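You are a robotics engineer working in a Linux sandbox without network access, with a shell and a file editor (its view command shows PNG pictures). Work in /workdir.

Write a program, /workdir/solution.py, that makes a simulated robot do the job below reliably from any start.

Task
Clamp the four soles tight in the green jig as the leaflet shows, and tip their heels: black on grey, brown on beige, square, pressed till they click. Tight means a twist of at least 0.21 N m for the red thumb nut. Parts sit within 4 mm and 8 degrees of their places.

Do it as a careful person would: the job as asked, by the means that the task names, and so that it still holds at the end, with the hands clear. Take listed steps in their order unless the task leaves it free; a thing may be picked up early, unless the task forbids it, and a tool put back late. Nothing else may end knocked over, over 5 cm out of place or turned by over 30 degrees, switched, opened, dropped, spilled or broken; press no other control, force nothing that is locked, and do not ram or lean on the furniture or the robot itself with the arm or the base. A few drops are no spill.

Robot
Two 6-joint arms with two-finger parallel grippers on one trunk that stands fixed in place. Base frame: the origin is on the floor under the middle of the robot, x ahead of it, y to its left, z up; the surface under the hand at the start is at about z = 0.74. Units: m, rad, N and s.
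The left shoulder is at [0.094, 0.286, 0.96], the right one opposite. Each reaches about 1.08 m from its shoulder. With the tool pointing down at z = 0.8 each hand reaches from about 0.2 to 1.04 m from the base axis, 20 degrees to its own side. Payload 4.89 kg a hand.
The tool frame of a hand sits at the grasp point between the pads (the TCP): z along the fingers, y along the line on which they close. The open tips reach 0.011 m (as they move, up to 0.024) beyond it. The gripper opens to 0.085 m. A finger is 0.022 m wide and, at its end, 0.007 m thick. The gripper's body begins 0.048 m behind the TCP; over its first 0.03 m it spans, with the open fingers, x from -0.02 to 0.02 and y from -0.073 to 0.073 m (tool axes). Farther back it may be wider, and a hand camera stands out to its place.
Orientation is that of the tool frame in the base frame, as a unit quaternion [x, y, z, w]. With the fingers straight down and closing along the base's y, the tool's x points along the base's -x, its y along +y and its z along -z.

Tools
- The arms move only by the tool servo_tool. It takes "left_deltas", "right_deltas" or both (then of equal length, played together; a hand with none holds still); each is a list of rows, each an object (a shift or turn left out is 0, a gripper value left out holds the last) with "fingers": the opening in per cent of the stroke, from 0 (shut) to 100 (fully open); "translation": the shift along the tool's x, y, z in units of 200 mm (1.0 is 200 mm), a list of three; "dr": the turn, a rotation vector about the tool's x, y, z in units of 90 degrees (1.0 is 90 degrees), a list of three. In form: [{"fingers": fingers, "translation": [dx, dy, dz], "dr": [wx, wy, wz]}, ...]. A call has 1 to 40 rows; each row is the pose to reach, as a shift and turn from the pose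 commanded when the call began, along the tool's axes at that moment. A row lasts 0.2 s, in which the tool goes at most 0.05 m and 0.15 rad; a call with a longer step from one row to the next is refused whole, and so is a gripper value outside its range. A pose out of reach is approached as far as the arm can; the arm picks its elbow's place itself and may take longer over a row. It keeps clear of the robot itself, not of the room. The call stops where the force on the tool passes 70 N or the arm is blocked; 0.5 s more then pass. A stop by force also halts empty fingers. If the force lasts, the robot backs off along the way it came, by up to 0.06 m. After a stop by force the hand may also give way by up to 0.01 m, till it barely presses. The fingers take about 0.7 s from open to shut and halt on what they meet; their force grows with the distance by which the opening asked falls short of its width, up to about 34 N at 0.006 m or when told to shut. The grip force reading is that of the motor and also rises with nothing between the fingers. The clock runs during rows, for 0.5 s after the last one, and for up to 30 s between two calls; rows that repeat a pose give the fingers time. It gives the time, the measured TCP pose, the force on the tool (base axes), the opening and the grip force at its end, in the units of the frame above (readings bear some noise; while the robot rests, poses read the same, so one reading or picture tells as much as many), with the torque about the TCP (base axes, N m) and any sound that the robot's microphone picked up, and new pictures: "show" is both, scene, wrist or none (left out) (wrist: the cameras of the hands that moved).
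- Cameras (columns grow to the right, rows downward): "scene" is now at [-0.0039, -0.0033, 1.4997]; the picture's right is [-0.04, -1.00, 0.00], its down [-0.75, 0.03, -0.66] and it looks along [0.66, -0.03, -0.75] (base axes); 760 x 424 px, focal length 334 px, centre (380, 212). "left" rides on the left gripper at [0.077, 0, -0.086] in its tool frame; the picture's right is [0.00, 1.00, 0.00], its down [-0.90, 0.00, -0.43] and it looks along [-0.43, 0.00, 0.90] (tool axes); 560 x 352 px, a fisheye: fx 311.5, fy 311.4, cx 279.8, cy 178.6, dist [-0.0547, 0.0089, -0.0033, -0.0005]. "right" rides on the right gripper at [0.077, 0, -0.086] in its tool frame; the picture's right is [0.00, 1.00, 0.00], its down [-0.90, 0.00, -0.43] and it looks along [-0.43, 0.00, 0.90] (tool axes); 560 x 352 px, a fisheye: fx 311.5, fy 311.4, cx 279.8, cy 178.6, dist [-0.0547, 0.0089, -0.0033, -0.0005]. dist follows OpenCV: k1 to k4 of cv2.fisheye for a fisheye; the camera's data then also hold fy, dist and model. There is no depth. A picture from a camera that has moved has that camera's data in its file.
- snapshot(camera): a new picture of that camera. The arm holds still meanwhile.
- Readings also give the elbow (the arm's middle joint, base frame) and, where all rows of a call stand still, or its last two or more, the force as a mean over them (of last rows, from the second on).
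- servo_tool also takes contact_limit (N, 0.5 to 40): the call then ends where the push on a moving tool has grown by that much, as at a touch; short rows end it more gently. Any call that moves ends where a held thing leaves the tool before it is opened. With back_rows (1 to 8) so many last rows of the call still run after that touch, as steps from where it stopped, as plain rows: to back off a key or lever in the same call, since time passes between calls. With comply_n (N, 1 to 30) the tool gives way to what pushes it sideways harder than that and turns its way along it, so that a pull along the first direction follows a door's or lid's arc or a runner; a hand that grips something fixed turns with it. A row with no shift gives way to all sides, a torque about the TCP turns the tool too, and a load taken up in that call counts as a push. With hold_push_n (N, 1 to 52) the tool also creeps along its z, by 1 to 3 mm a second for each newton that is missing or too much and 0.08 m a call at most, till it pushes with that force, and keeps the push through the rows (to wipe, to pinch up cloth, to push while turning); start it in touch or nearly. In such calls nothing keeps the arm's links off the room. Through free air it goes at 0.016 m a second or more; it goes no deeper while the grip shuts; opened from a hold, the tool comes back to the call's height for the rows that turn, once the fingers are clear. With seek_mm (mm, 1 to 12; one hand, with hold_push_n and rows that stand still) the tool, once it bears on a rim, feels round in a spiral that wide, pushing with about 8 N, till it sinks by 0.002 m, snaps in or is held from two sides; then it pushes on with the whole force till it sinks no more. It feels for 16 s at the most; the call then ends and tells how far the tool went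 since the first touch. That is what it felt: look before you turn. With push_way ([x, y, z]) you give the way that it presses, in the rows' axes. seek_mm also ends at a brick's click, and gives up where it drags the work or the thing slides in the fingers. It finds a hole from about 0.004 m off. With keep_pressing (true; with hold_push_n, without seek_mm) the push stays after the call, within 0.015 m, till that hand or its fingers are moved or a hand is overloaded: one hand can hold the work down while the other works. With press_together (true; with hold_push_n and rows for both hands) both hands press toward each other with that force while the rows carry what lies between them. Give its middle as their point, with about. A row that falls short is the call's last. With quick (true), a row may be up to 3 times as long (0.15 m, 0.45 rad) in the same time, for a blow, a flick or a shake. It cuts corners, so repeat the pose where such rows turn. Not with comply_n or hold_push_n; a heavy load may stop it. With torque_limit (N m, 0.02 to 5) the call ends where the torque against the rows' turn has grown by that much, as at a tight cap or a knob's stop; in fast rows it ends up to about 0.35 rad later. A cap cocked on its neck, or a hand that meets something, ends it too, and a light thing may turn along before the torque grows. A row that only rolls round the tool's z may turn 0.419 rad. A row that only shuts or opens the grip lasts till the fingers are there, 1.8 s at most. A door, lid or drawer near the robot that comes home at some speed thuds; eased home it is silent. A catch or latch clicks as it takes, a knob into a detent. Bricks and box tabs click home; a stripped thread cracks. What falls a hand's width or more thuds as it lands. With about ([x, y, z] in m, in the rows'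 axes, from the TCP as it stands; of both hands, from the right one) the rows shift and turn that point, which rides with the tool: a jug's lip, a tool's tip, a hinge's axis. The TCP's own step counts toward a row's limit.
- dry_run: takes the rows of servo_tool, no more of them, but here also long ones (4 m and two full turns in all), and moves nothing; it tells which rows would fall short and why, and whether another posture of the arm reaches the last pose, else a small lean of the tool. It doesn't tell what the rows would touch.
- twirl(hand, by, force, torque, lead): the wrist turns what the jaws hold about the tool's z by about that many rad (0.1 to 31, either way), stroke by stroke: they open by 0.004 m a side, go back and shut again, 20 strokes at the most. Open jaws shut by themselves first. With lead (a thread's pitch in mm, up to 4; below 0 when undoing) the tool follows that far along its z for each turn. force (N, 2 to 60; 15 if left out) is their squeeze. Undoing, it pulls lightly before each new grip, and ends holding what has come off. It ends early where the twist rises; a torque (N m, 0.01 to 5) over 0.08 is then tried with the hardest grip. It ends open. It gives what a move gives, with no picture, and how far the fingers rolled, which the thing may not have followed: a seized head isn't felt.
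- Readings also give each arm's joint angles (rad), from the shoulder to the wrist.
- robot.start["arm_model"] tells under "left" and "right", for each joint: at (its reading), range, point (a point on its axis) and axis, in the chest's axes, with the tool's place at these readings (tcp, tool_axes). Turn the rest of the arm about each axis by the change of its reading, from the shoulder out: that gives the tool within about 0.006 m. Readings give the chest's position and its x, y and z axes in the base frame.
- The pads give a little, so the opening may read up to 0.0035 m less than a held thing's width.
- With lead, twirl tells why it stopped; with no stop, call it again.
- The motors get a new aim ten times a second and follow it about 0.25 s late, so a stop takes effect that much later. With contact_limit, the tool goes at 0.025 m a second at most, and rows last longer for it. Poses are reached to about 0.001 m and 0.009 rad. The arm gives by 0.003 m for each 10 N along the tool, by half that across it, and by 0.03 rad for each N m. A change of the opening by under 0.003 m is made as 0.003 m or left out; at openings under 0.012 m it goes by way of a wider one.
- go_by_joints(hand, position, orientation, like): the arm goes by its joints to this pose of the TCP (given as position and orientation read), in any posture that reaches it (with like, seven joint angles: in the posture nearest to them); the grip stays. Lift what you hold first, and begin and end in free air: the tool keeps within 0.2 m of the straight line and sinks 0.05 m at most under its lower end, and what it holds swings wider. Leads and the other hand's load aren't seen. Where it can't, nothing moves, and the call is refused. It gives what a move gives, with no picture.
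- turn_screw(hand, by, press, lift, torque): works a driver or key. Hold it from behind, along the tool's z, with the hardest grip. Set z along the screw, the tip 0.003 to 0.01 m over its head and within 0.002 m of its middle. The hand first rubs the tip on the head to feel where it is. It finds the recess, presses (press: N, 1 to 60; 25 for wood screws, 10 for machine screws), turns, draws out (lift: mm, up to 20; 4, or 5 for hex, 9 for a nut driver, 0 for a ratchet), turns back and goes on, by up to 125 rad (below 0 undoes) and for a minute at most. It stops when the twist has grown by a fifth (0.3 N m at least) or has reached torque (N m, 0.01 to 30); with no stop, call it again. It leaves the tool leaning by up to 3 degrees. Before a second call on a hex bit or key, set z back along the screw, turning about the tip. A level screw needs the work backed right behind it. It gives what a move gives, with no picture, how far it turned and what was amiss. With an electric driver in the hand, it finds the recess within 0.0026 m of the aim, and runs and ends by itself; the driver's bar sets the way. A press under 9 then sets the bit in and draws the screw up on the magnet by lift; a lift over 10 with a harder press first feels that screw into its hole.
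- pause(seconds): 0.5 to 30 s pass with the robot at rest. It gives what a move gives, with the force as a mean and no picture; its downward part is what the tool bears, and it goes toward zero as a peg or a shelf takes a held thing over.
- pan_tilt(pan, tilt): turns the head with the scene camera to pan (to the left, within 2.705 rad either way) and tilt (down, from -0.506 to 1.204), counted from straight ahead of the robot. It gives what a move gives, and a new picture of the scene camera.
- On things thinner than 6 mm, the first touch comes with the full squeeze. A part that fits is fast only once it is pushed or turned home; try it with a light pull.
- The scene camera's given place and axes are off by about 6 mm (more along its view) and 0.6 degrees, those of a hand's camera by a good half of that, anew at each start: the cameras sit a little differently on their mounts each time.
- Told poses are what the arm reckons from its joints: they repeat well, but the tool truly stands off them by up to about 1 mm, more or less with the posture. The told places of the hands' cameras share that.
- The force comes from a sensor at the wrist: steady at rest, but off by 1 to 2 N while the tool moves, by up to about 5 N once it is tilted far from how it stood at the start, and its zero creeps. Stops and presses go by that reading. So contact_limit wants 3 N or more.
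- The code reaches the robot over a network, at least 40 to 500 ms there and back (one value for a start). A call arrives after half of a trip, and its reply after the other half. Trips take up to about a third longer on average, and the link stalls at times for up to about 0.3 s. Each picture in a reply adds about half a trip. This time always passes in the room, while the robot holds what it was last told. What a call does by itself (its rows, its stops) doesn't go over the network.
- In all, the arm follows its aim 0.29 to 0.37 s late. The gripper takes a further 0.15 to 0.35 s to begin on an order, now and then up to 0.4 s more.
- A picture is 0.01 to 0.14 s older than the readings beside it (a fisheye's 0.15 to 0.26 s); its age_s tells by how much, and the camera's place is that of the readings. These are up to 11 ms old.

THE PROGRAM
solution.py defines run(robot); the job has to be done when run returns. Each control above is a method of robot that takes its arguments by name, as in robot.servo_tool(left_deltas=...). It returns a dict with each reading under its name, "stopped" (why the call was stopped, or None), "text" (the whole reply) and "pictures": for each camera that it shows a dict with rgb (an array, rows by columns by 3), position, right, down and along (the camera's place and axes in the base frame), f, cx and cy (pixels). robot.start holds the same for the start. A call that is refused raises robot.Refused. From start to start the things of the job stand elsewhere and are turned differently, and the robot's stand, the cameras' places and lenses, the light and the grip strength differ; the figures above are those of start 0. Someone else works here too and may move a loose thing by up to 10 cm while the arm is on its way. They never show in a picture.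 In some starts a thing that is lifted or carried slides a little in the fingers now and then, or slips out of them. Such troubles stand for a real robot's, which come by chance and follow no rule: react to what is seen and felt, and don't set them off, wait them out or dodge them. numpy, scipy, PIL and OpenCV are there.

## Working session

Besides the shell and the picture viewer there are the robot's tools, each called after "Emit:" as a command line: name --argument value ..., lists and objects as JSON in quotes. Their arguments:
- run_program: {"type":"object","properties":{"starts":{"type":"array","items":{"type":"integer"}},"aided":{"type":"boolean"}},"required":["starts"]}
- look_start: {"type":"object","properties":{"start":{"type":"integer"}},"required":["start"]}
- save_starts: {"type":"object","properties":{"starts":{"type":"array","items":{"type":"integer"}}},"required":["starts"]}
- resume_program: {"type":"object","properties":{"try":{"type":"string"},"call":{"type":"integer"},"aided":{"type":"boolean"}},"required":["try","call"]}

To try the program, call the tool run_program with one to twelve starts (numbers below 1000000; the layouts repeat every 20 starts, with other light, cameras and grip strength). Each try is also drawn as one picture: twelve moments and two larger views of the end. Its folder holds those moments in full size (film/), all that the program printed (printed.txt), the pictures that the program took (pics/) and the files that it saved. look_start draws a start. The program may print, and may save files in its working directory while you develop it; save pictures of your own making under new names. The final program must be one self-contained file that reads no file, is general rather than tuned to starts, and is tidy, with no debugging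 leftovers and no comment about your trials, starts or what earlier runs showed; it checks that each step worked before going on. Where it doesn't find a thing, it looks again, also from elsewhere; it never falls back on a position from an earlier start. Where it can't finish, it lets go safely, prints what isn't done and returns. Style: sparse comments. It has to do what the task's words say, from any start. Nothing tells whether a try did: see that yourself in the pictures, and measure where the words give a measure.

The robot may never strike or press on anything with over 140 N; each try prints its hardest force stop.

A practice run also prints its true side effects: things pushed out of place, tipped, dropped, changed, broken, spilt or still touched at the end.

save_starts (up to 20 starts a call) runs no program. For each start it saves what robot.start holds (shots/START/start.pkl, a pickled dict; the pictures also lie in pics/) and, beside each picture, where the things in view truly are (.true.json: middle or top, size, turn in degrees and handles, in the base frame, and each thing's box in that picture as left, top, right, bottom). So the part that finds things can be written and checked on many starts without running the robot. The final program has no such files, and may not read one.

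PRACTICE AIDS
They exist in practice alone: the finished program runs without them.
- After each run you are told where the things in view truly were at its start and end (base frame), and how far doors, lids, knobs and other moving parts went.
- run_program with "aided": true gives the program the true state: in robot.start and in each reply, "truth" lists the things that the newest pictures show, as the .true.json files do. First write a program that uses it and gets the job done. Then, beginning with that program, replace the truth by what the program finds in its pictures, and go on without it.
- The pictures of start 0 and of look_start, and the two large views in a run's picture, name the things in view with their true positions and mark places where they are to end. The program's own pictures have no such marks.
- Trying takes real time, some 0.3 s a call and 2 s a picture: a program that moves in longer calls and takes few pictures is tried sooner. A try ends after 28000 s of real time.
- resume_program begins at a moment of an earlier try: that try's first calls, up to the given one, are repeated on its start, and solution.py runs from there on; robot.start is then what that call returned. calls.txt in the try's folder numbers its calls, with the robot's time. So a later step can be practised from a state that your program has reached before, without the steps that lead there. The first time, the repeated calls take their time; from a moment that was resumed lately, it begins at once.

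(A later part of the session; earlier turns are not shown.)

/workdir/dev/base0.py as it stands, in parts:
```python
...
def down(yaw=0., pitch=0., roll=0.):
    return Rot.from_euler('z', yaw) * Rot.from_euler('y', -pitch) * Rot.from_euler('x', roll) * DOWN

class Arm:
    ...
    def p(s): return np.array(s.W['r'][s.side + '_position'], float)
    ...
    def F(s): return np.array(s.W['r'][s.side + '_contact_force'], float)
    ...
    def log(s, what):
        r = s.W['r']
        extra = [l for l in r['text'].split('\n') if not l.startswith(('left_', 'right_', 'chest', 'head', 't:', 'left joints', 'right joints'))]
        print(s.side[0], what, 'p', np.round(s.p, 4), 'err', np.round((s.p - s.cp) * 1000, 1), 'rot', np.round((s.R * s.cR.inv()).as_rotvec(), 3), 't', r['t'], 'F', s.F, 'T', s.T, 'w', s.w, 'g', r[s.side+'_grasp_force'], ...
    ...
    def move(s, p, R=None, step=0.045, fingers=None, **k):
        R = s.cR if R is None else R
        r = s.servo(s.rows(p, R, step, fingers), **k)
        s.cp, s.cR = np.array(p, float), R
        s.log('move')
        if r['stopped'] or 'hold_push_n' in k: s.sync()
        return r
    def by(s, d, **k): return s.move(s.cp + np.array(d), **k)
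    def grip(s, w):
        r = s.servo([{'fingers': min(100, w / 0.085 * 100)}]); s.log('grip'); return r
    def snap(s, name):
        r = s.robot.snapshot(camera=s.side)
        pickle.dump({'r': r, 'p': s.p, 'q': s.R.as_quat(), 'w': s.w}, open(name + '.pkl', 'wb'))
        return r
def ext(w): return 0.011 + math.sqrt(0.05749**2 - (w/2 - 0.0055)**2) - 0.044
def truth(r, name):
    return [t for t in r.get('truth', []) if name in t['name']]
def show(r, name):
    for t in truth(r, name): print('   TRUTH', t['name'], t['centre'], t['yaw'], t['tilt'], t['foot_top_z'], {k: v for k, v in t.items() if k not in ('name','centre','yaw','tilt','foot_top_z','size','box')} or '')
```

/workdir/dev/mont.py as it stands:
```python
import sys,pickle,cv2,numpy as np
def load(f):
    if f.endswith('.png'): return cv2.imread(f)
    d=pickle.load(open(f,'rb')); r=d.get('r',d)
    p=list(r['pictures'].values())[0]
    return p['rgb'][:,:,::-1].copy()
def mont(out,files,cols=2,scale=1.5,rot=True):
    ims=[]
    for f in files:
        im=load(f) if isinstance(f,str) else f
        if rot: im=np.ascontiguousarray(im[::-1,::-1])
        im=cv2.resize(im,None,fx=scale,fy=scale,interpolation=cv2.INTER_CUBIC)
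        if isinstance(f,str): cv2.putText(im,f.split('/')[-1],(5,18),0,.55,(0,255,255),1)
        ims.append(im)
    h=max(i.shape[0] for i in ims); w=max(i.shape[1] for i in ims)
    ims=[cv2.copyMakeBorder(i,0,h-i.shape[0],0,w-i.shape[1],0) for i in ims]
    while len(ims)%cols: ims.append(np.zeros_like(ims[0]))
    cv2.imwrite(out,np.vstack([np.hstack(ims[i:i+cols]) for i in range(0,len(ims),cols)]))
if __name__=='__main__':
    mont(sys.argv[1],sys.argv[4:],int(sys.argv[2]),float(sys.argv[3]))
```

Emit:
run_program --starts '[0]' --aided true

```text
start 0: the program ran to its end; ended at 74 s after 55 calls; force stops 0; side effects: none; picture: runs/004_start0/film.png
truly, at the start (base frame, m): left grey sandal sole middle [0.618, 0.263, 0.763], turned -178.0 degrees; right grey sandal sole middle [0.618, -0.263, 0.763], turned 179.0 degrees; left beige sandal sole middle [0.618, 0.369, 0.763], turned 179.0 degrees; right beige sandal sole middle [0.561, -0.402, 0.763], turned 180.0 degrees; clamp bar middle [0.792, 0.123, 0.747], turned 90.0 degrees; red thumb nut middle [0.814, 0.35, 0.749], turned -23.0 degrees; red thumb nut middle [0.628, 0.453, 0.749], turned 167.0 degrees; black peg tip middle [0.806, -0.231, 0.748], turned 64.0 degrees; black peg tip middle [0.862, -0.427, 0.748], turned -114.0 degrees; brown peg tip middle [0.904, -0.268, 0.748], turned -102.0 degrees; brown peg tip middle [0.571, -0.046, 0.76], turned 11.0 degrees; tip holder middle [0.832, -0.319, 0.753], turned -86.0 degrees; water coupling middle [0.645, 0.525, 0.772], turned 90.0 degrees; seat core middle [0.55, 0.525, 0.748], turned -90.0 degrees; copper sprue bush middle [0.7, 0.525, 0.762], turned -90.0 degrees; cavity block middle [0.55, 0.602, 0.766], turned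 -90.0 degrees
truly, at the end (base frame, m): left grey sandal sole middle [0.618, 0.263, 0.763], turned -178.0 degrees; right grey sandal sole middle [0.618, 0.047, 0.775], turned 180.0 degrees; left beige sandal sole middle [0.618, 0.369, 0.763], turned 179.0 degrees; right beige sandal sole middle [0.561, -0.402, 0.763], turned 180.0 degrees; clamp bar middle [0.792, 0.123, 0.747], turned 90.0 degrees; red thumb nut middle [0.814, 0.35, 0.749], turned -23.0 degrees; red thumb nut middle [0.628, 0.453, 0.749], turned 167.0 degrees; black peg tip middle [0.806, -0.231, 0.748], turned 64.0 degrees; black peg tip middle [0.862, -0.427, 0.748], turned -114.0 degrees; brown peg tip middle [0.45, -0.25, 0.748], turned 0.0 degrees; water coupling middle [0.645, 0.525, 0.772], turned 90.0 degrees; seat core middle [0.55, 0.525, 0.748], turned -90.0 degrees; copper sprue bush middle [0.7, 0.525, 0.762], turned -90.0 degrees; drilled holder middle [0.705, 0.525, 0.753], turned -90.0 degrees; guide pillar middle [0.765, 0.525, 0.792], turned -90.0 degrees; tipping leaflet middle [0.924, 0.009, 0.873], turned -89.0 degrees
, -0.427, 0.748] -114.0 0 [0.74, 0.757] 
   TRUTH brown peg tip [0.45, -0.25, 0.748] 0.0 0 [0.74, 0.757] 
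r move p [ 0.6806 -0.2637  0.8496] err [ 0.6  0.3 -0.4] rot [-0.004  0.008  0.007] t 52.3 F [-0.1 -0.6  0.5] T [ 0.07 -0.03  0.01] w 0.0601 g 0.0  
r move p [ 0.681  -0.2635  0.7605] err [ 1.   0.5 -0.7] rot [-0.002  0.004  0.007] t 54.0 F [ 0.1 -0.6  1.3] T [ 0.08 -0.01  0.01] w 0.0601 g 0.2  
r grip p [ 0.6806 -0.2635  0.7627] err [0.6 0.5 1.5] rot [-0.    -0.002  0.001] t 56.1 F [ 1.7 -1.2  5.1] T [ 0.14  0.02 -0.02] w 0.0335 g 29.6  
r move p [ 0.6801 -0.2637  0.8302] err [ 0.1  0.3 -1. ] rot [0.    0.    0.001] t 59.5 F [-0.3 -0.4 -1. ] T [ 0.05 -0.11  0.  ] w 0.0335 g 29.4  
   TRUTH right grey sandal sole [0.618, -0.264, 0.831] 180.0 0 [0.807, 0.854] 
r pause p [ 0.68   -0.2636  0.8303] err [ 0.   0.4 -0.9] rot [-0.    -0.002  0.001] t 61.3 F [ 0.  -0.8 -1.1] T [ 0.13 -0.06  0.02] w 0.0335 g 29.2  
r move p [0.6802 0.0471 0.8312] err [ 0.2 -0.4 -0. ] rot [0.002 0.    0.   ] t 64.2 F [-0.3 -0.8  0.1] T [ 0.12 -0.1   0.02] w 0.0335 g 29.1  
r move p [0.6799 0.0479 0.7886] err [-0.1  0.4  0.4] rot [0.002 0.    0.   ] t 66.4 F [-0.4 -0.9 -0.6] T [ 0.13 -0.1   0.01] w 0.0335 g 28.6  
   TRUTH right grey sandal sole [0.617, 0.047, 0.789] -180.0 0 [0.765, 0.812] 
r move p [0.6801 0.0477 0.7748] err [0.1 0.2 6.6] rot [ 0.002  0.    -0.002] t 69.2 F [-0.3 -1.2  0.4] T [ 0.16 -0.13  0.01] w 0.0332 g 28.0 stopped in row 10 (right hand): the force on the tool changed by as much as was asked; the commanded pose now lies on the row's line, as far along as the tool got ["stopped in row 10 (right hand): the force on the tool changed by as much as was asked; the commanded pose now lies on the row's line, as far along as the tool got"]
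   TRUTH right grey sandal sole [0.618, 0.047, 0.775] 180.0 0 [0.752, 0.799] 
r grip p [0.6802 0.0477 0.7749] err [0.1 0.  0.1] rot [-0.    -0.     0.002] t 71.2 F [-0.1 -1.2  0.6] T [ 0.16 -0.02  0.01] w 0.0524 g 0.0  
   TRUTH right grey sandal sole [0.618, 0.047, 0.775] 180.0 0 [0.752, 0.798] 
r move p [0.6795 0.0478 0.8751] err [-0.6  0.1  0.3] rot [-0.    -0.     0.002] t 72.7 F [-0.8 -0.6  0.1] T [ 0.09 -0.12  0.01] w 0.0524 g 0.1  
   TRUTH right grey sandal sole [0.618, 0.047, 0.775] 180.0 0 [0.752, 0.798] 
r move p [0.5992 0.0475 0.9205] err [-0.8  0.   0.5] rot [-0.    -0.002  0.002] t 74.2 F [ 0.3 -0.7  0.2] T [0.1  0.05 0.  ] w 0.0524 g 0.0  
   TRUTH right grey sandal sole [0.618, 0.047, 0.775] 180.0 0 [0.752, 0.798]
```

View /workdir/v/b.png

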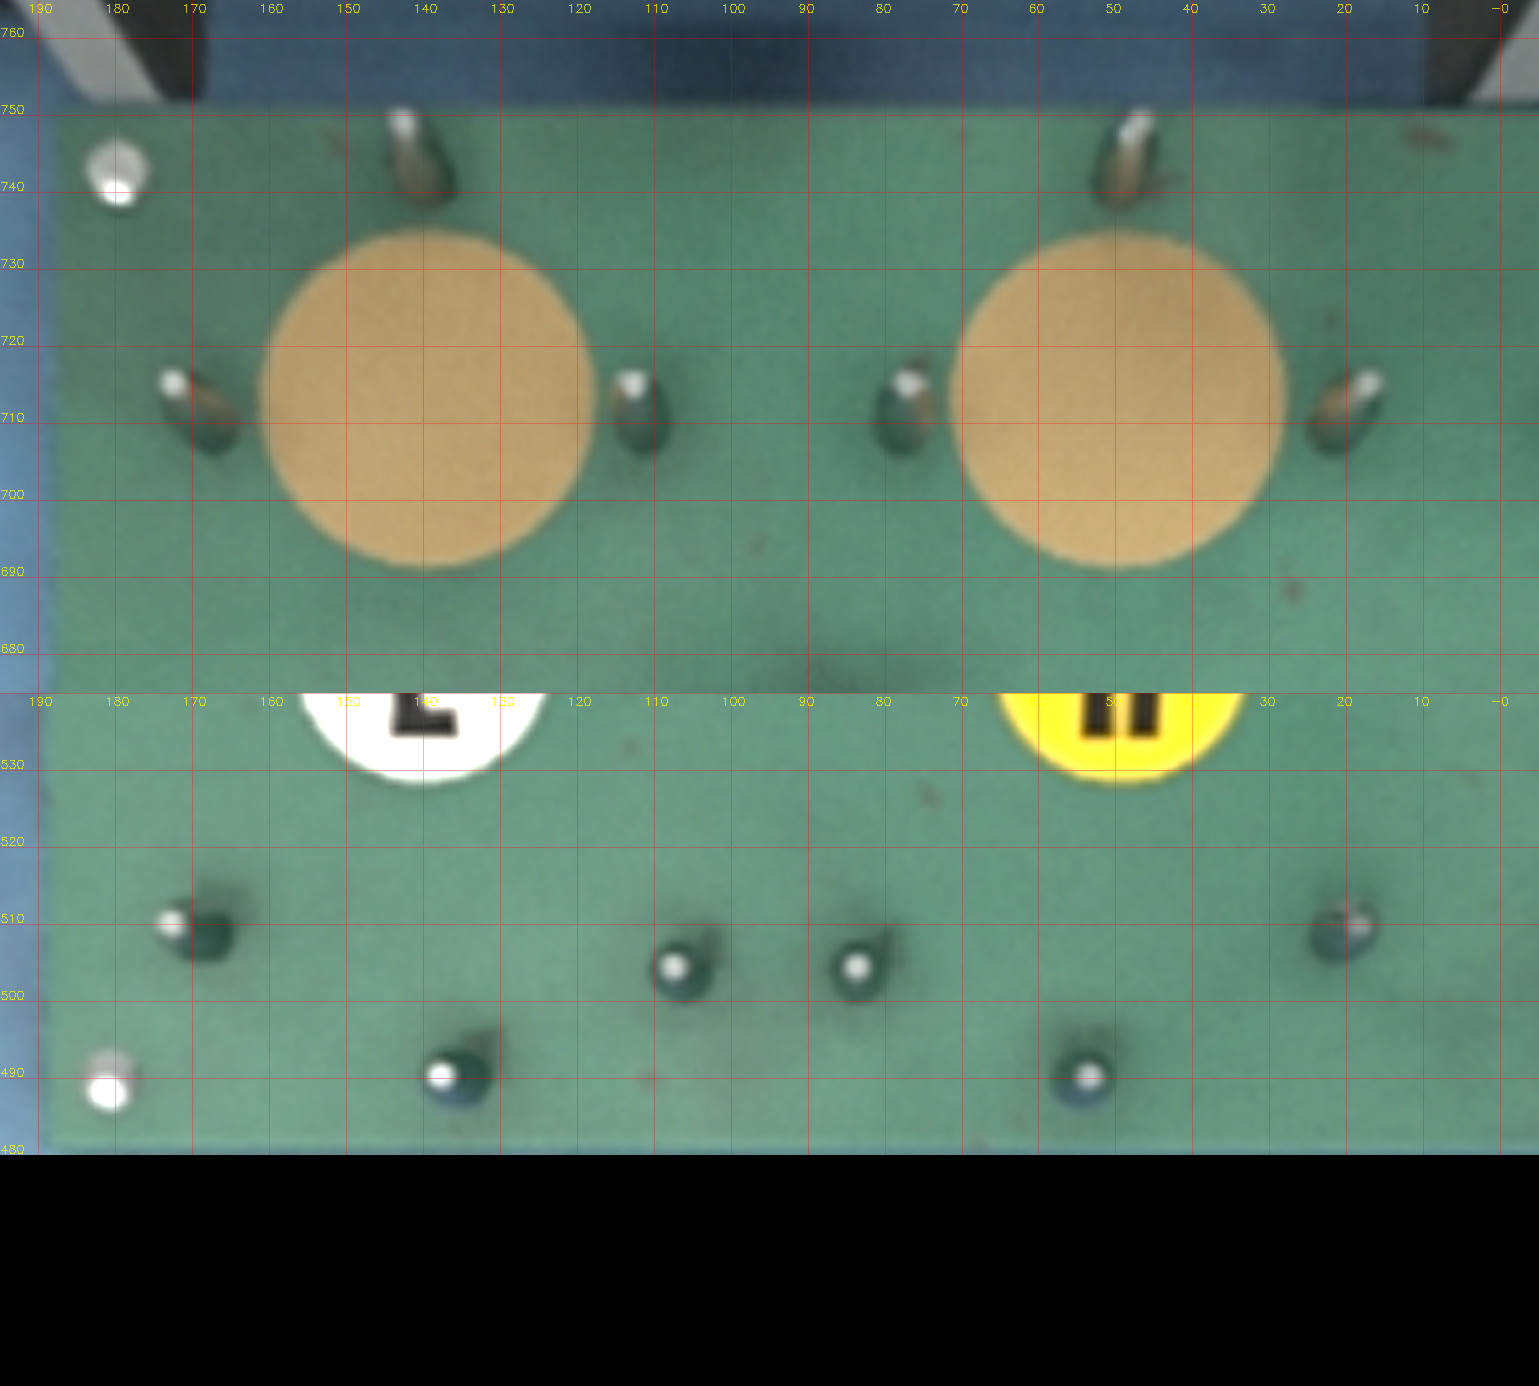

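```bash
cd /workdir; grep -v "black peg" runs/004_start0/printed.txt | cut -c1-190 | sed 's/stopped in row.*/STOP/' | head -48 | grep -v "0.904"; cd runs/004_start0; python3 ../../dev/mont.py ../../v/a.png 3 1.1 t0.pkl t2.pkl t5.pkl s0.pkl s2.pkl s4.pkl s5.pkl s6.pkl s7.pkl
```

```text
r move p [ 0.5999 -0.0996  0.7844] err [-0.1  0.4 -0.6] rot [-0.002  0.     0.   ] t 2.1 F [ 0.1 -0.8  0.6] T [0.1  0.   0.02] w 0.0853 g 0.0  
r move p [ 0.5996 -0.0997  0.7626] err [-0.4  0.3  7.6] rot [0. 0. 0.] t 5.6 F [-0.6 -0.7  1.9] T [ 0.13 -0.07  0.01] w 0.0853 g 0.3 STOP
ext 0.010599999999999943 0.011001137485296894
r move p [ 0.6004 -0.1     0.8001] err [0.4 0.  0.1] rot [0. 0. 0.] t 6.5 F [-0.3 -1.   0.5] T [ 0.14 -0.05  0.01] w 0.0853 g 0.0  
r move p [ 0.6001 -0.0999  0.7848] err [ 0.1  0.1 -0.2] rot [0.    0.002 0.   ] t 8.2 F [-0.4 -1.   0.8] T [ 0.14 -0.07  0.01] w 0.0415 g 0.1  
r move p [ 0.5998 -0.0999  0.7739] err [-0.2  0.1 18.9] rot [0.    0.002 0.   ] t 10.5 F [-0.2 -0.4  1.6] T [ 0.04 -0.05  0.01] w 0.0415 g 0.1 STOP
ext 0.02190000000000003 0.022361088320227235
r move p [ 0.6007 -0.1004  0.7996] err [ 0.7 -0.4 -0.4] rot [0. 0. 0.] t 11.4 F [ 0.3 -0.4  0.4] T [0.06 0.03 0.01] w 0.0415 g 0.1  
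r move p [ 0.6002 -0.1004  0.7846] err [ 0.2 -0.4 -0.4] rot [0.    0.002 0.   ] t 12.9 F [0.  0.  0.5] T [0.   0.   0.03] w 0.0177 g 0.1  
r move p [ 0.6001 -0.1001  0.7758] err [ 0.1 -0.1 20.8] rot [0.    0.002 0.   ] t 15.0 F [-1.  -0.5  1.4] T [ 0.07 -0.15  0.02] w 0.0177 g 0.0 STOP
ext 0.023800000000000043 0.02438336082872805
r move p [ 0.6    -0.1003  0.8   ] err [ 0.  -0.3  0. ] rot [ 0.    -0.002  0.   ] t 15.9 F [-0.7 -0.6  0.3] T [ 0.07 -0.12  0.  ] w 0.0177 g 0.1  
r move p [ 0.5996 -0.3     0.9001] err [-0.4  0.   0.1] rot [ 0.004 -0.002 -0.   ] t 17.7 F [-0.4  0.7  0.1] T [-0.09 -0.07  0.  ] w 0.0177 g 0.1  
l move p [0.5991 0.0992 0.7849] err [-0.9 -0.8 -0.1] rot [0.004 0.002 0.   ] t 20.4 F [ 0.2 -0.2  0. ] T [0.02 0.04 0.01] w 0.0853 g 0.0  
l move p [0.5993 0.0995 0.7628] err [-0.7 -0.5  7.8] rot [0.    0.002 0.   ] t 23.9 F [-0.1  0.   0.1] T [-0.02  0.    0.01] w 0.0853 g 0.2 STOP
ext 0.010800000000000032 0.011001137485296894
l move p [0.6006 0.1007 0.8002] err [0.6 0.7 0.2] rot [ 0.    -0.002  0.   ] t 24.8 F [ 0.3 -0.1 -0.6] T [ 0.01  0.05 -0.01] w 0.0853 g 0.1  
l move p [0.5997 0.1005 0.785 ] err [-0.3  0.5  0. ] rot [0. 0. 0.] t 26.4 F [ 0.4  0.1 -0.4] T [-0.01  0.06  0.  ] w 0.0425 g 0.0  
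l move p [0.6001 0.1005 0.7741] err [ 0.1  0.5 19.1] rot [0. 0. 0.] t 28.6 F [-0.2  0.4  0.8] T [-0.07  0.    0.  ] w 0.0428 g 0.1 STOP
ext 0.02210000000000001 0.022361088320227235
l move p [0.5999 0.0996 0.8   ] err [-0.1 -0.4  0. ] rot [ 0.    -0.002  0.   ] t 29.5 F [-0.2  0.3 -0.9] T [-0.05 -0.02 -0.01] w 0.0425 g 0.1  
l move p [0.6    0.0994 0.7853] err [ 0.  -0.6  0.3] rot [ 0.    -0.002  0.   ] t 31.1 F [-0.2  0.  -0.1] T [ 0.   -0.02  0.01] w 0.0177 g 0.0  
l move p [0.5999 0.0995 0.7761] err [-0.1 -0.5 21.1] rot [0. 0. 0.] t 33.0 F [-0.1  0.5  0.8] T [-0.08  0.04  0.02] w 0.0177 g 0.0 STOP
ext 0.02410000000000001 0.02438336082872805
l move p [0.6004 0.1006 0.7998] err [ 0.4  0.6 -0.2] rot [ 0.    -0.002  0.   ] t 34.0 F [-0.1  0.  -0.5] T [ 0.01 -0.01 -0.02] w 0.0177 g 0.1  
l move p [0.5992 0.3005 0.9   ] err [-0.8  0.5  0. ] rot [-0.004 -0.002  0.   ] t 35.7 F [ 0.4 -0.3 -0.7] T [ 0.03  0.06 -0.01] w 0.0177 g 0.0  
r move p [ 0.5701 -0.0461  0.8397] err [-0.9 -0.1 -0.3] rot [ 0.001 -0.006  0.004] t 37.8 F [-0.5 -0.6  0.1] T [ 0.09 -0.09  0.  ] w 0.0295 g 0.1  
r move p [ 0.5706 -0.0458  0.7854] err [-0.4  0.2  0. ] rot [-0.002 -0.002  0.002] t 39.1 F [ 0.1 -0.7  0.7] T [0.09 0.02 0.01] w 0.0295 g 0.1  
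r grip p [ 0.5706 -0.0458  0.7855] err [-0.4  0.2  0.1] rot [ 0.    -0.002  0.002] t 40.8 F [ 0.  -0.4  0.6] T [0.05 0.02 0.02] w 0.018 g 33.7  
r move p [ 0.5704 -0.0459  0.8254] err [-0.6  0.1  0. ] rot [ 0.    -0.002  0.002] t 42.3 F [-0.1  0.2  0.1] T [-0.04 -0.01 -0.01] w 0.018 g 33.8  
   TRUTH brown peg tip [0.571, -0.046, 0.801] 11.0 0 [0.792, 0.809] 
r move p [ 0.4497 -0.2504  0.8096] err [-0.3 -0.4 -0.4] rot [0.    0.002 0.   ] t 44.5 F [-0.6 -0.1 -0.4] T [ 0.02 -0.08  0.01] w 0.018 g 33.6  
r move p [ 0.4497 -0.25    0.7767] err [-0.3  0.  -0.3] rot [-0.002 -0.002 -0.002] t 45.4 F [-0.9 -1.2  0.6] T [ 0.17 -0.14  0.02] w 0.018 g 34.4  
r move p [ 0.4496 -0.2501  0.7738] err [-0.4 -0.1  8.8] rot [-0.002 -0.002 -0.002] t 47.3 F [-0.2 -0.6  0.9] T [ 0.08 -0.02  0.01] w 0.018 g 33.4 STOP
   TRUTH brown peg tip [0.45, -0.25, 0.749] 0.0 0 [0.74, 0.757] 
r grip p [ 0.4497 -0.2501  0.7738] err [0.1 0.  0. ] rot [0. 0. 0.] t 48.8 F [-0.3 -0.7  0.7] T [ 0.09 -0.04  0.  ] w 0.0301 g 0.1  
   TRUTH brown peg tip [0.45, -0.25, 0.748] 0.0 0 [0.74, 0.757] 
r move p [ 0.4502 -0.25    0.8236] err [ 0.6  0.1 -0.2] rot [0. 0. 0.] t 50.1 F [ 0.3 -0.8  0.2] T [0.11 0.03 0.  ] w 0.0301 g 0.0  
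   TRUTH brown peg tip [0.45, -0.25, 0.748] 0.0 0 [0.74, 0.757] 
r move p [ 0.6806 -0.2637  0.8496] err [ 0.6  0.3 -0.4] rot [-0.004  0.008  0.007] t 52.3 F [-0.1 -0.6  0.5] T [ 0.07 -0.03  0.01] w 0.0601 g 0.0  
r move p [ 0.681  -0.2635  0.7605] err [ 1.   0.5 -0.7] rot [-0.002  0.004  0.007] t 54.0 F [ 0.1 -0.6  1.3] T [ 0.08 -0.01  0.01] w 0.0601 g 0.2  
r grip p [ 0.6806 -0.2635  0.7627] err [0.6 0.5 1.5] rot [-0.    -0.002  0.001] t 56.1 F [ 1.7 -1.2  5.1] T [ 0.14  0.02 -0.02] w 0.0335 g 29.6  
r move p [ 0.6801 -0.2637  0.8302] err [ 0.1  0.3 -1. ] rot [0.    0.    0.001] t 59.5 F [-0.3 -0.4 -1. ] T [ 0.05 -0.11  0.  ] w 0.0335 g 29.4  
   TRUTH right grey sandal sole [0.618, -0.264, 0.831] 180.0 0 [0.807, 0.854] 
r pause p [ 0.68   -0.2636  0.8303] err [ 0.   0.4 -0.9] rot [-0.    -0.002  0.001] t 61.3 F [ 0.  -0.8 -1.1] T [ 0.13 -0.06  0.02] w 0.0335 g 29.2  
r move p [0.6802 0.0471 0.8312] err [ 0.2 -0.4 -0. ] rot [0.002 0.    0.   ] t 64.2 F [-0.3 -0.8  0.1] T [ 0.12 -0.1   0.02] w 0.0335 g 29.1  
r move p [0.6799 0.0479 0.7886] err [-0.1  0.4  0.4] rot [0.002 0.    0.   ] t 66.4 F [-0.4 -0.9 -0.6] T [ 0.13 -0.1   0.01] w 0.0335 g 28.6  
   TRUTH right grey sandal sole [0.617, 0.047, 0.789] -180.0 0 [0.765, 0.812] 
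```

View /workdir/v/a.png

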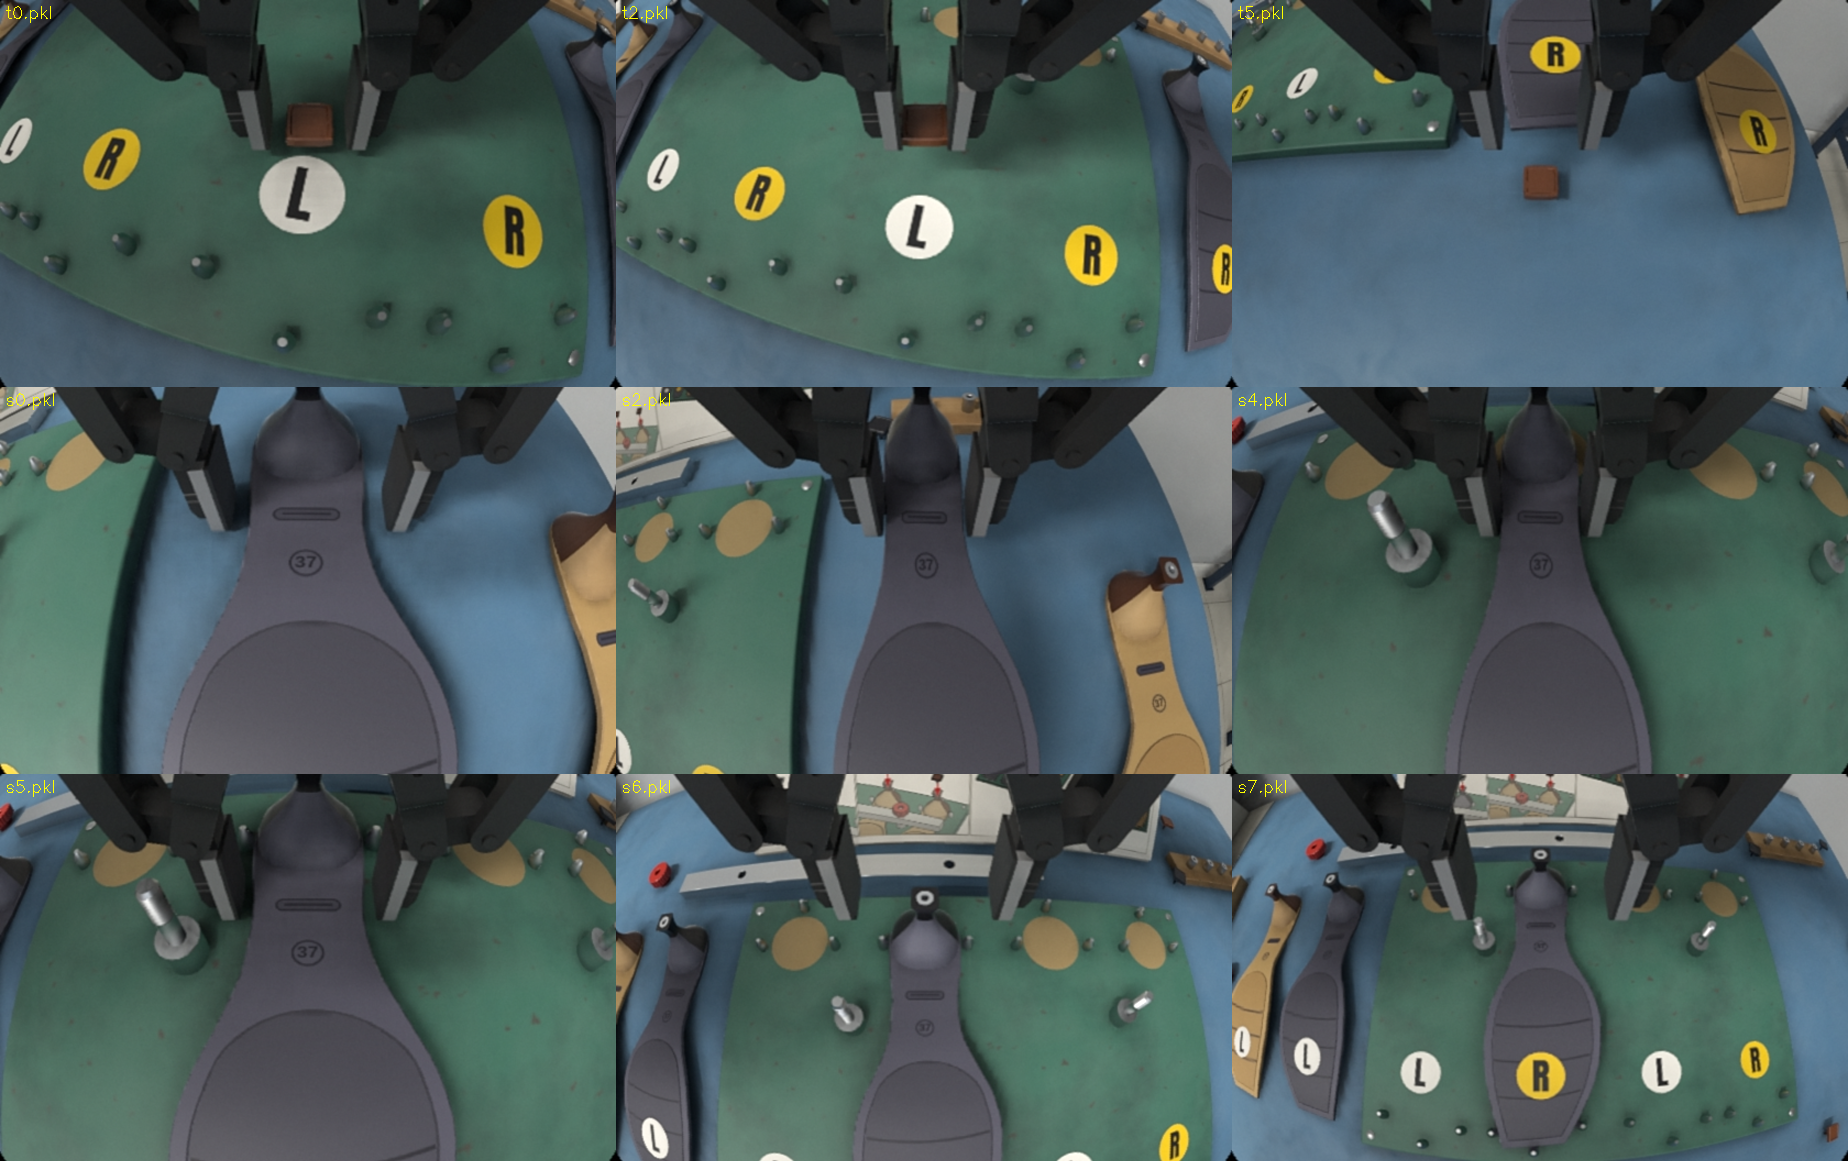

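```bash
cd /workdir
sed -i 's/r\[.stopped.\] or .., extra or ..)/(r["stopped"] or "")[:70], [e for e in extra if e != r["stopped"]] or "")/' dev/base0.py
cat dev/base0.py > solution.py; cat >> solution.py <<'E'

def run(robot):
    W = {'r': robot.start}
    L, R = Arm(robot, 'left', W), Arm(robot, 'right', W)
    yaw = math.radians(11)
    R.move([0.571, -0.046, 0.84], down(yaw), fingers=35)
    R.move([0.571, -0.046, 0.7854], step=0.02)
    R.grip(0.0)
    R.by([0, 0, 0.04], step=0.02)
    R.move([0.43, -0.25, 0.81], down())
    R.move([0.43, -0.25, 0.777])
    R.by([0, 0, -0.012], step=0.001, contact_limit=3)
    R.grip(0.03)
    R.by([0, 0, 0.08])
    for A, c, yaw, y, name in ((R, (0.618, -0.263), -1, 0.0475, 'right grey'), (R, (0.561, -0.402), 0, -0.1425, 'right beige'), (L, (0.618, 0.263), 2, 0.1425, 'left grey'), (L, (0.618, 0.369), -1, -0.0475, 'left beige')):
        yaw = math.radians(yaw)
        g = np.array(c) + 0.062 * np.array([math.cos(yaw), math.sin(yaw)])
        A.move([*g, 0.86], down(yaw), fingers=65)
        A.move([*g, 0.74 + ext(0.034) + 0.0005], step=0.03)
        A.grip(0.0)
        A.by([0, 0, 0.08], step=0.03)
        A.move([0.68, y, A.cp[2]], down())
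        A.move([0.68, y, 0.752 + ext(0.034) + 0.014], step=0.02)
        A.by([0, 0, -0.02], step=0.002, contact_limit=5)
        A.grip(0.048)
        show(A.by([0, 0, 0.09]), name)
        if 'beige' in name: A.move([0.6, 0.35 if A is L else -0.35, 0.95])
    L.move([0.792, 0.14, 0.85], down(math.pi/2), fingers=42); L.snap('b0')
    L.move([0.792, 0.14, 0.79], step=0.02); L.snap('b1')
    L.move([0.792, 0.14, 0.74 + ext(0.024) + 0.003], step=0.003, contact_limit=4); L.snap('b2')
    W['r'] = robot.pause(seconds=1); L.log('pause')
    L.grip(0)
    L.by([0, 0, 0.01], step=0.01)
    L.by([-0.01, 0, 0.08], step=0.02); show(L.snap('b3'), 'bar')
    W['r'] = robot.pause(seconds=1); L.log('pause')
    L.move([0.657, 0.017, L.cp[2]], step=0.03); show(L.snap('b4'), 'bar')
    L.move([0.657, 0.017, 0.794 + ext(0.024) + 0.003 + 0.003], step=0.02); show(L.snap('b5'), 'bar')
    L.by([0, 0, -0.04], step=0.002, contact_limit=6); show(L.snap('b6'), 'bar')
    L.grip(0.035)
    L.by([0, 0, 0.1]); r = L.snap('b7'); show(r, 'bar'); show(r, 'leaflet'); show(r, 'sole')
E
```

```text
(no output)
```

Emit:
run_program --starts '[0]' --aided true

```text
start 0: the program ran to its end; ended at 113 s after 68 calls; force stops 0; side effects: none; picture: runs/005_start0/film.png
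truly, at the start (base frame, m): left grey sandal sole middle [0.618, 0.263, 0.763], turned -178.0 degrees; right grey sandal sole middle [0.618, -0.263, 0.763], turned 179.0 degrees; left beige sandal sole middle [0.618, 0.369, 0.763], turned 179.0 degrees; right beige sandal sole middle [0.561, -0.402, 0.763], turned 180.0 degrees; clamp bar middle [0.792, 0.123, 0.747], turned 90.0 degrees; red thumb nut middle [0.814, 0.35, 0.749], turned -23.0 degrees; red thumb nut middle [0.628, 0.453, 0.749], turned 167.0 degrees; black peg tip middle [0.806, -0.231, 0.748], turned 64.0 degrees; black peg tip middle [0.862, -0.427, 0.748], turned -114.0 degrees; brown peg tip middle [0.904, -0.268, 0.748], turned -102.0 degrees; brown peg tip middle [0.571, -0.046, 0.76], turned 11.0 degrees; tip holder middle [0.832, -0.319, 0.753], turned -86.0 degrees; water coupling middle [0.645, 0.525, 0.772], turned 90.0 degrees; seat core middle [0.55, 0.525, 0.748], turned -90.0 degrees; copper sprue bush middle [0.7, 0.525, 0.762], turned -90.0 degrees; cavity block middle [0.55, 0.602, 0.766], turned -90.0 degrees
truly, at the end (base frame, m): left grey sandal sole middle [0.618, 0.143, 0.775], turned 180.0 degrees; right grey sandal sole middle [0.619, -0.054, 0.775], turned -177.0 degrees; left beige sandal sole middle [0.594, -0.143, 0.786], turned 138.0 degrees; right beige sandal sole middle [0.618, -0.144, 0.775], turned 180.0 degrees; clamp bar middle [0.656, -0.004, 0.803], turned 90.0 degrees; red thumb nut middle [0.814, 0.35, 0.749], turned -23.0 degrees; black peg tip middle [0.806, -0.231, 0.748], turned 64.0 degrees; black peg tip middle [0.862, -0.427, 0.748], turned -114.0 degrees; brown peg tip middle [0.904, -0.268, 0.748], turned -102.0 degrees; brown peg tip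 middle [0.431, -0.25, 0.749], turned 0.0 degrees; tipping leaflet middle [0.924, 0.009, 0.873], turned -89.0 degrees; tip holder middle [0.832, -0.319, 0.753], turned -86.0 degrees
 0.036 g 0.0  
l move p [0.7895 0.1401 0.788 ] err [-2.5  0.1 -2. ] rot [0.004 0.007 0.006] t 93.2 F [ 0.2 -0.3  0.3] T [0.03 0.04 0.  ] w 0.036 g 0.0  
l move p [0.7903 0.1403 0.7665] err [-1.7  0.3 -0.6] rot [0.004 0.007 0.006] t 95.8 F [1.9 0.  2.5] T [0.   0.05 0.01] w 0.036 g 0.1  
l pause p [0.7903 0.1403 0.7665] err [-1.7  0.3 -0.6] rot [0.004 0.007 0.006] t 97.6 F [1.7 0.1 2.5] T [-0.02  0.01  0.  ] w 0.036 g 0.1  
l grip p [0.7904 0.1394 0.7643] err [-1.6 -0.6 -2.8] rot [0.003 0.008 0.006] t 100.0 F [-0.3  0.4 -0.4] T [-0.06  0.01 -0.02] w 0.0239 g 33.5  
l move p [0.7901 0.1393 0.7748] err [-1.9 -0.7 -2.3] rot [0.006 0.008 0.006] t 101.1 F [-0.4  0.1 -3.6] T [ 0.03 -0.03 -0.02] w 0.0239 g 34.0  
l move p [0.7805 0.1401 0.8547] err [-1.5  0.1 -2.4] rot [0.006 0.008 0.006] t 102.8 F [ 0.  -0.4 -3.6] T [0.12 0.01 0.  ] w 0.0239 g 33.9  
   TRUTH clamp bar [0.78, 0.122, 0.838] 90.0 0 [0.831, 0.846] 
l pause p [0.7803 0.1399 0.8553] err [-1.7 -0.1 -1.8] rot [0.004 0.007 0.006] t 104.7 F [-0.2  0.1 -3.2] T [ 0.05 -0.02 -0.02] w 0.0239 g 33.9  
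l move p [0.6561 0.0163 0.8556] err [-0.9 -0.7 -1.5] rot [0.001 0.007 0.006] t 106.6 F [-0.1 -0.2 -3.5] T [ 0.1   0.01 -0.01] w 0.0239 g 33.7  
   TRUTH clamp bar [0.657, -0.002, 0.843] 90.0 21 [0.773, 0.914] 
l move p [0.6559 0.0157 0.8235] err [-1.1 -1.3 -0.6] rot [0.01  0.007 0.003] t 107.9 F [ 0.4 -0.4 -0.2] T [ 0.25 -0.01 -0.04] w 0.0239 g 33.2  
   TRUTH clamp bar [0.656, -0.004, 0.803] 90.0 0 [0.795, 0.811] 
l move p [0.6557 0.016  0.8232] err [-1.3 -1.  39.1] rot [0.007 0.007 0.003] t 109.5 F [-0.3  0.4 -1.8] T [0.19 0.   0.04] w 0.0239 g 33.5 stopped in row 4 (left hand): the force on the tool changed by as much 
   TRUTH clamp bar [0.656, -0.004, 0.803] 90.0 0 [0.796, 0.811] 
l grip p [0.6558 0.016  0.8231] err [ 0.1  0.  -0.1] rot [-0.006 -0.     0.   ] t 111.0 F [-0.2 -0.2 -0.1] T [ 0.04 -0.01  0.  ] w 0.0357 g 0.1  
l move p [0.6556 0.0173 0.9231] err [-0.1  1.3 -0.1] rot [-0.007 -0.001  0.   ] t 112.3 F [ 0.   0.  -0.7] T [ 0.02  0.   -0.03] w 0.0357 g 0.1  
   TRUTH clamp bar [0.656, -0.004, 0.803] 90.0 0 [0.796, 0.81] 
   TRUTH tipping leaflet [0.924, 0.009, 0.873] -89.0 0 [0.74, 1.005] 
   TRUTH left grey sandal sole [0.618, 0.143, 0.775] 180.0 0 [0.752, 0.798] 
   TRUTH right grey sandal sole [0.619, -0.054, 0.775] -177.0 0 [0.752, 0.798] 
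   TRUTH left beige sandal sole [0.594, -0.143, 0.786] 138.0 2 [0.76, 0.811] 
   TRUTH right beige sandal sole [0.618, -0.144, 0.775] 180.0 0 [0.752, 0.798]
```

```bash
cd /workdir; D=$(ls -d runs/*|tail -1); grep -E "grip|TRUTH|stopped" $D/printed.txt | cut -c1-170 | head -22; cd $D; python3 ../../dev/mont.py ../../v/a.png 3 1.1 b0.pkl b2.pkl b3.pkl b5.pkl b6.pkl b7.pkl
```

```text
r grip p [ 0.5706 -0.0462  0.7856] err [-0.4 -0.2  0.2] rot [-0.     0.002  0.002] t 4.7 F [ 0.  -0.7  0.8] T [ 0.1  -0.02  0.02] w 0.018 g 33.6  
r move p [ 0.43   -0.2499  0.7737] err [0.  0.1 8.7] rot [-0.004  0.     0.   ] t 11.0 F [-0.2 -0.7  0.7] T [ 0.09 -0.04  0.01] w 0.018 g 34.4 stopped in row 7 (right han
r grip p [ 0.4301 -0.2499  0.7738] err [0.1 0.  0.1] rot [0. 0. 0.] t 12.3 F [-0.2 -0.5  0.7] T [ 0.07 -0.06  0.01] w 0.0301 g 0.0  
r grip p [ 0.6793 -0.2642  0.765 ] err [-0.7 -0.1  1.2] rot [ 0.004 -0.     0.001] t 18.9 F [-0.4 -0.1  2.8] T [ 0.06 -0.04 -0.07] w 0.0332 g 29.7  
r move p [0.6794 0.038  0.845 ] err [-0.6 -9.5  1.2] rot [0.    0.002 0.002] t 22.2 F [-0.5 -0.9  0.9] T [ 0.14 -0.08  0.01] w 0.0 g 10.7 stopped in row 7 (right hand): t
r move p [0.6797 0.0474 0.7753] err [-0.3 -0.1  6. ] rot [ 0.002  0.    -0.   ] t 26.3 F [-0.7  0.   1.1] T [ 0.01 -0.09  0.02] w 0.0 g 27.6 stopped in row 11 (right hand
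r grip p [0.6798 0.0475 0.7755] err [0.1 0.1 0.2] rot [0. 0. 0.] t 28.0 F [-0.2 -0.5  0.1] T [ 0.08 -0.05  0.01] w 0.0484 g 0.0  
   TRUTH right grey sandal sole [0.618, -0.052, 0.775] -178.0 0 [0.752, 0.798] 
r grip p [ 0.623  -0.4017  0.7661] err [0.  0.3 2.3] rot [ 0.     0.    -0.002] t 37.2 F [-0.3 -1.3  3.3] T [ 0.17  0.17 -0.02] w 0.0332 g 31.5  
r move p [ 0.6806 -0.1419  0.7803] err [ 0.6  0.6 11. ] rot [ 0.     0.002 -0.002] t 45.7 F [-0.2  0.1  0.6] T [-0.03 -0.12  0.02] w 0.0329 g 30.8 stopped in row 8 (right
r grip p [ 0.6805 -0.1419  0.7803] err [-0.1  0.   0. ] rot [0. 0. 0.] t 47.0 F [ 0.1 -0.2  0.8] T [0.03 0.01 0.02] w 0.0477 g 0.0  
   TRUTH right beige sandal sole [0.618, -0.143, 0.775] -180.0 0 [0.752, 0.798] 
l grip p [0.6801 0.2648 0.7659] err [ 0.1 -0.4  2.1] rot [-0.002 -0.002 -0.001] t 56.5 F [-0.4  0.2  1.7] T [-0.03 -0.04  0.11] w 0.0335 g 28.9  
l move p [0.6801 0.1413 0.7781] err [ 0.1 -1.2  8.8] rot [-0.004  0.002  0.   ] t 63.9 F [0.7 0.3 0.4] T [-0.01  0.1  -0.01] w 0.0335 g 27.2 stopped in row 9 (left hand):
l grip p [0.6801 0.1413 0.778 ] err [ 0.   0.  -0.1] rot [-0.    -0.    -0.002] t 65.2 F [0.1 0.2 0.3] T [-0.02  0.    0.02] w 0.0487 g 0.1  
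   TRUTH left grey sandal sole [0.618, 0.143, 0.775] 180.0 0 [0.752, 0.798] 
l grip p [0.6793 0.3685 0.766 ] err [-0.7  0.6  2.2] rot [-0.    -0.002  0.003] t 72.5 F [-1.   0.2  2.6] T [-0.06 -0.04  0.07] w 0.0335 g 28.6  
l move p [ 0.6808 -0.0465  0.7976] err [ 0.8  1.  28.3] rot [ 0.002 -0.006 -0.004] t 80.9 F [-2.7  1.5 11.2] T [ 0.11  0.02 -0.14] w 0.0329 g 26.8 stopped in row 3 (left 
l grip p [ 0.6804 -0.0474  0.7979] err [-0.4 -0.9  0.3] rot [0. 0. 0.] t 83.8 F [0.4 0.7 0. ] T [ 0.    0.02 -0.02] w 0.048 g 0.6  
   TRUTH left beige sandal sole [0.613, -0.047, 0.802] -180.0 10 [0.756, 0.848] 
l grip p [0.7904 0.1394 0.7643] err [-1.6 -0.6 -2.8] rot [0.003 0.008 0.006] t 100.0 F [-0.3  0.4 -0.4] T [-0.06  0.01 -0.02] w 0.0239 g 33.5  
   TRUTH clamp bar [0.78, 0.122, 0.838] 90.0 0 [0.831, 0.846] 
```

View /workdir/v/a.png

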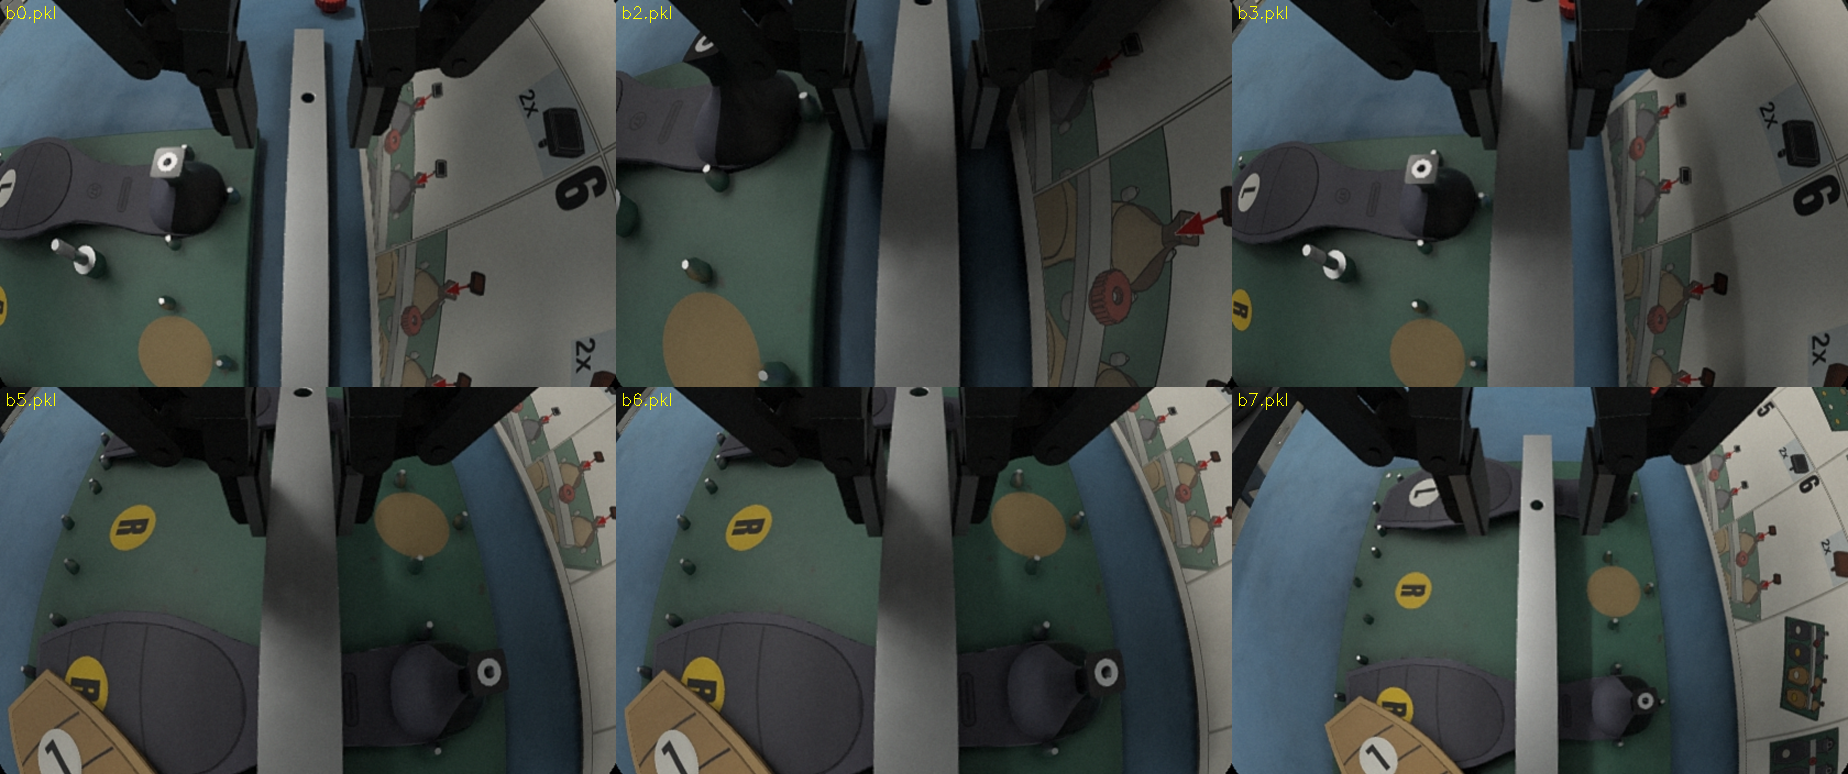

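```bash
cd /workdir; cat dev/base0.py > solution.py; cat >> solution.py <<'E'

def run(robot):
    W = {'r': robot.start}
    L, R = Arm(robot, 'left', W), Arm(robot, 'right', W)
    R.log = lambda w: None
    A = R
    A.move([0.6, -0.402, 0.88], down())
    def sole():
        t = truth(A.snap('x'), 'right beige')[0]; return t
    t = sole()
    for off, h in ((0.105, 0.038), (0.105, 0.028), (0.105, 0.015), (0.105, 0.0), (0.09, 0.0), (0.075, 0.0), (0.062, 0.0), (0.05, 0.0), (0.04, 0.0), (0.03, 0.0), (0.02, 0), (0.01, 0), (-0.005, 0), (-0.03, 0)):
        yaw = math.radians(t['yaw'] - 180)
        g = np.array(t['centre'][:2]) + off * np.array([math.cos(yaw), math.sin(yaw)])
        A.move([*g, 0.85], down(yaw), fingers=100 if off < 0.035 else 70)
        w = 0.036 if off > 0.035 else 0.05 if off > 0.015 else 0.065 if off > 0 else 0.075
        A.move([*g, 0.74 + ext(w) + h], step=0.03)
        W['r'] = robot.pause(seconds=1); F0, T0, z0 = A.F, A.T, A.p[2]
        A.grip(0.0); p = A.p
        s = f'off {off} h {h} w {A.w} tipz {(p[2] - ext(A.w) - 0.74)*1000:.1f} dz {(p[2]-z0)*1000:.1f} F {A.F[2]}'
        A.by([0, 0, 0.03], step=0.015)
        W['r'] = robot.pause(seconds=1); dF, dT = A.F - F0, A.T - T0
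        t1 = sole()
        A.by([0, 0.06, 0]); A.by([0, -0.06, 0]); t2 = sole()
        print(s, '| lifted w', A.w, 'dF', dF, 'dT', dT, 'tilt', t1['tilt'], t2['tilt'], t1['foot_top_z'], t2['foot_top_z'], 'yaw', t['yaw'], t2['yaw'])
        A.by([0, 0, -0.03], step=0.01)
        A.grip(0.085 if off < 0.035 else 0.06)
        A.by([0, 0, 0.08])
        t = sole()
E
```

```text
(no output)
```

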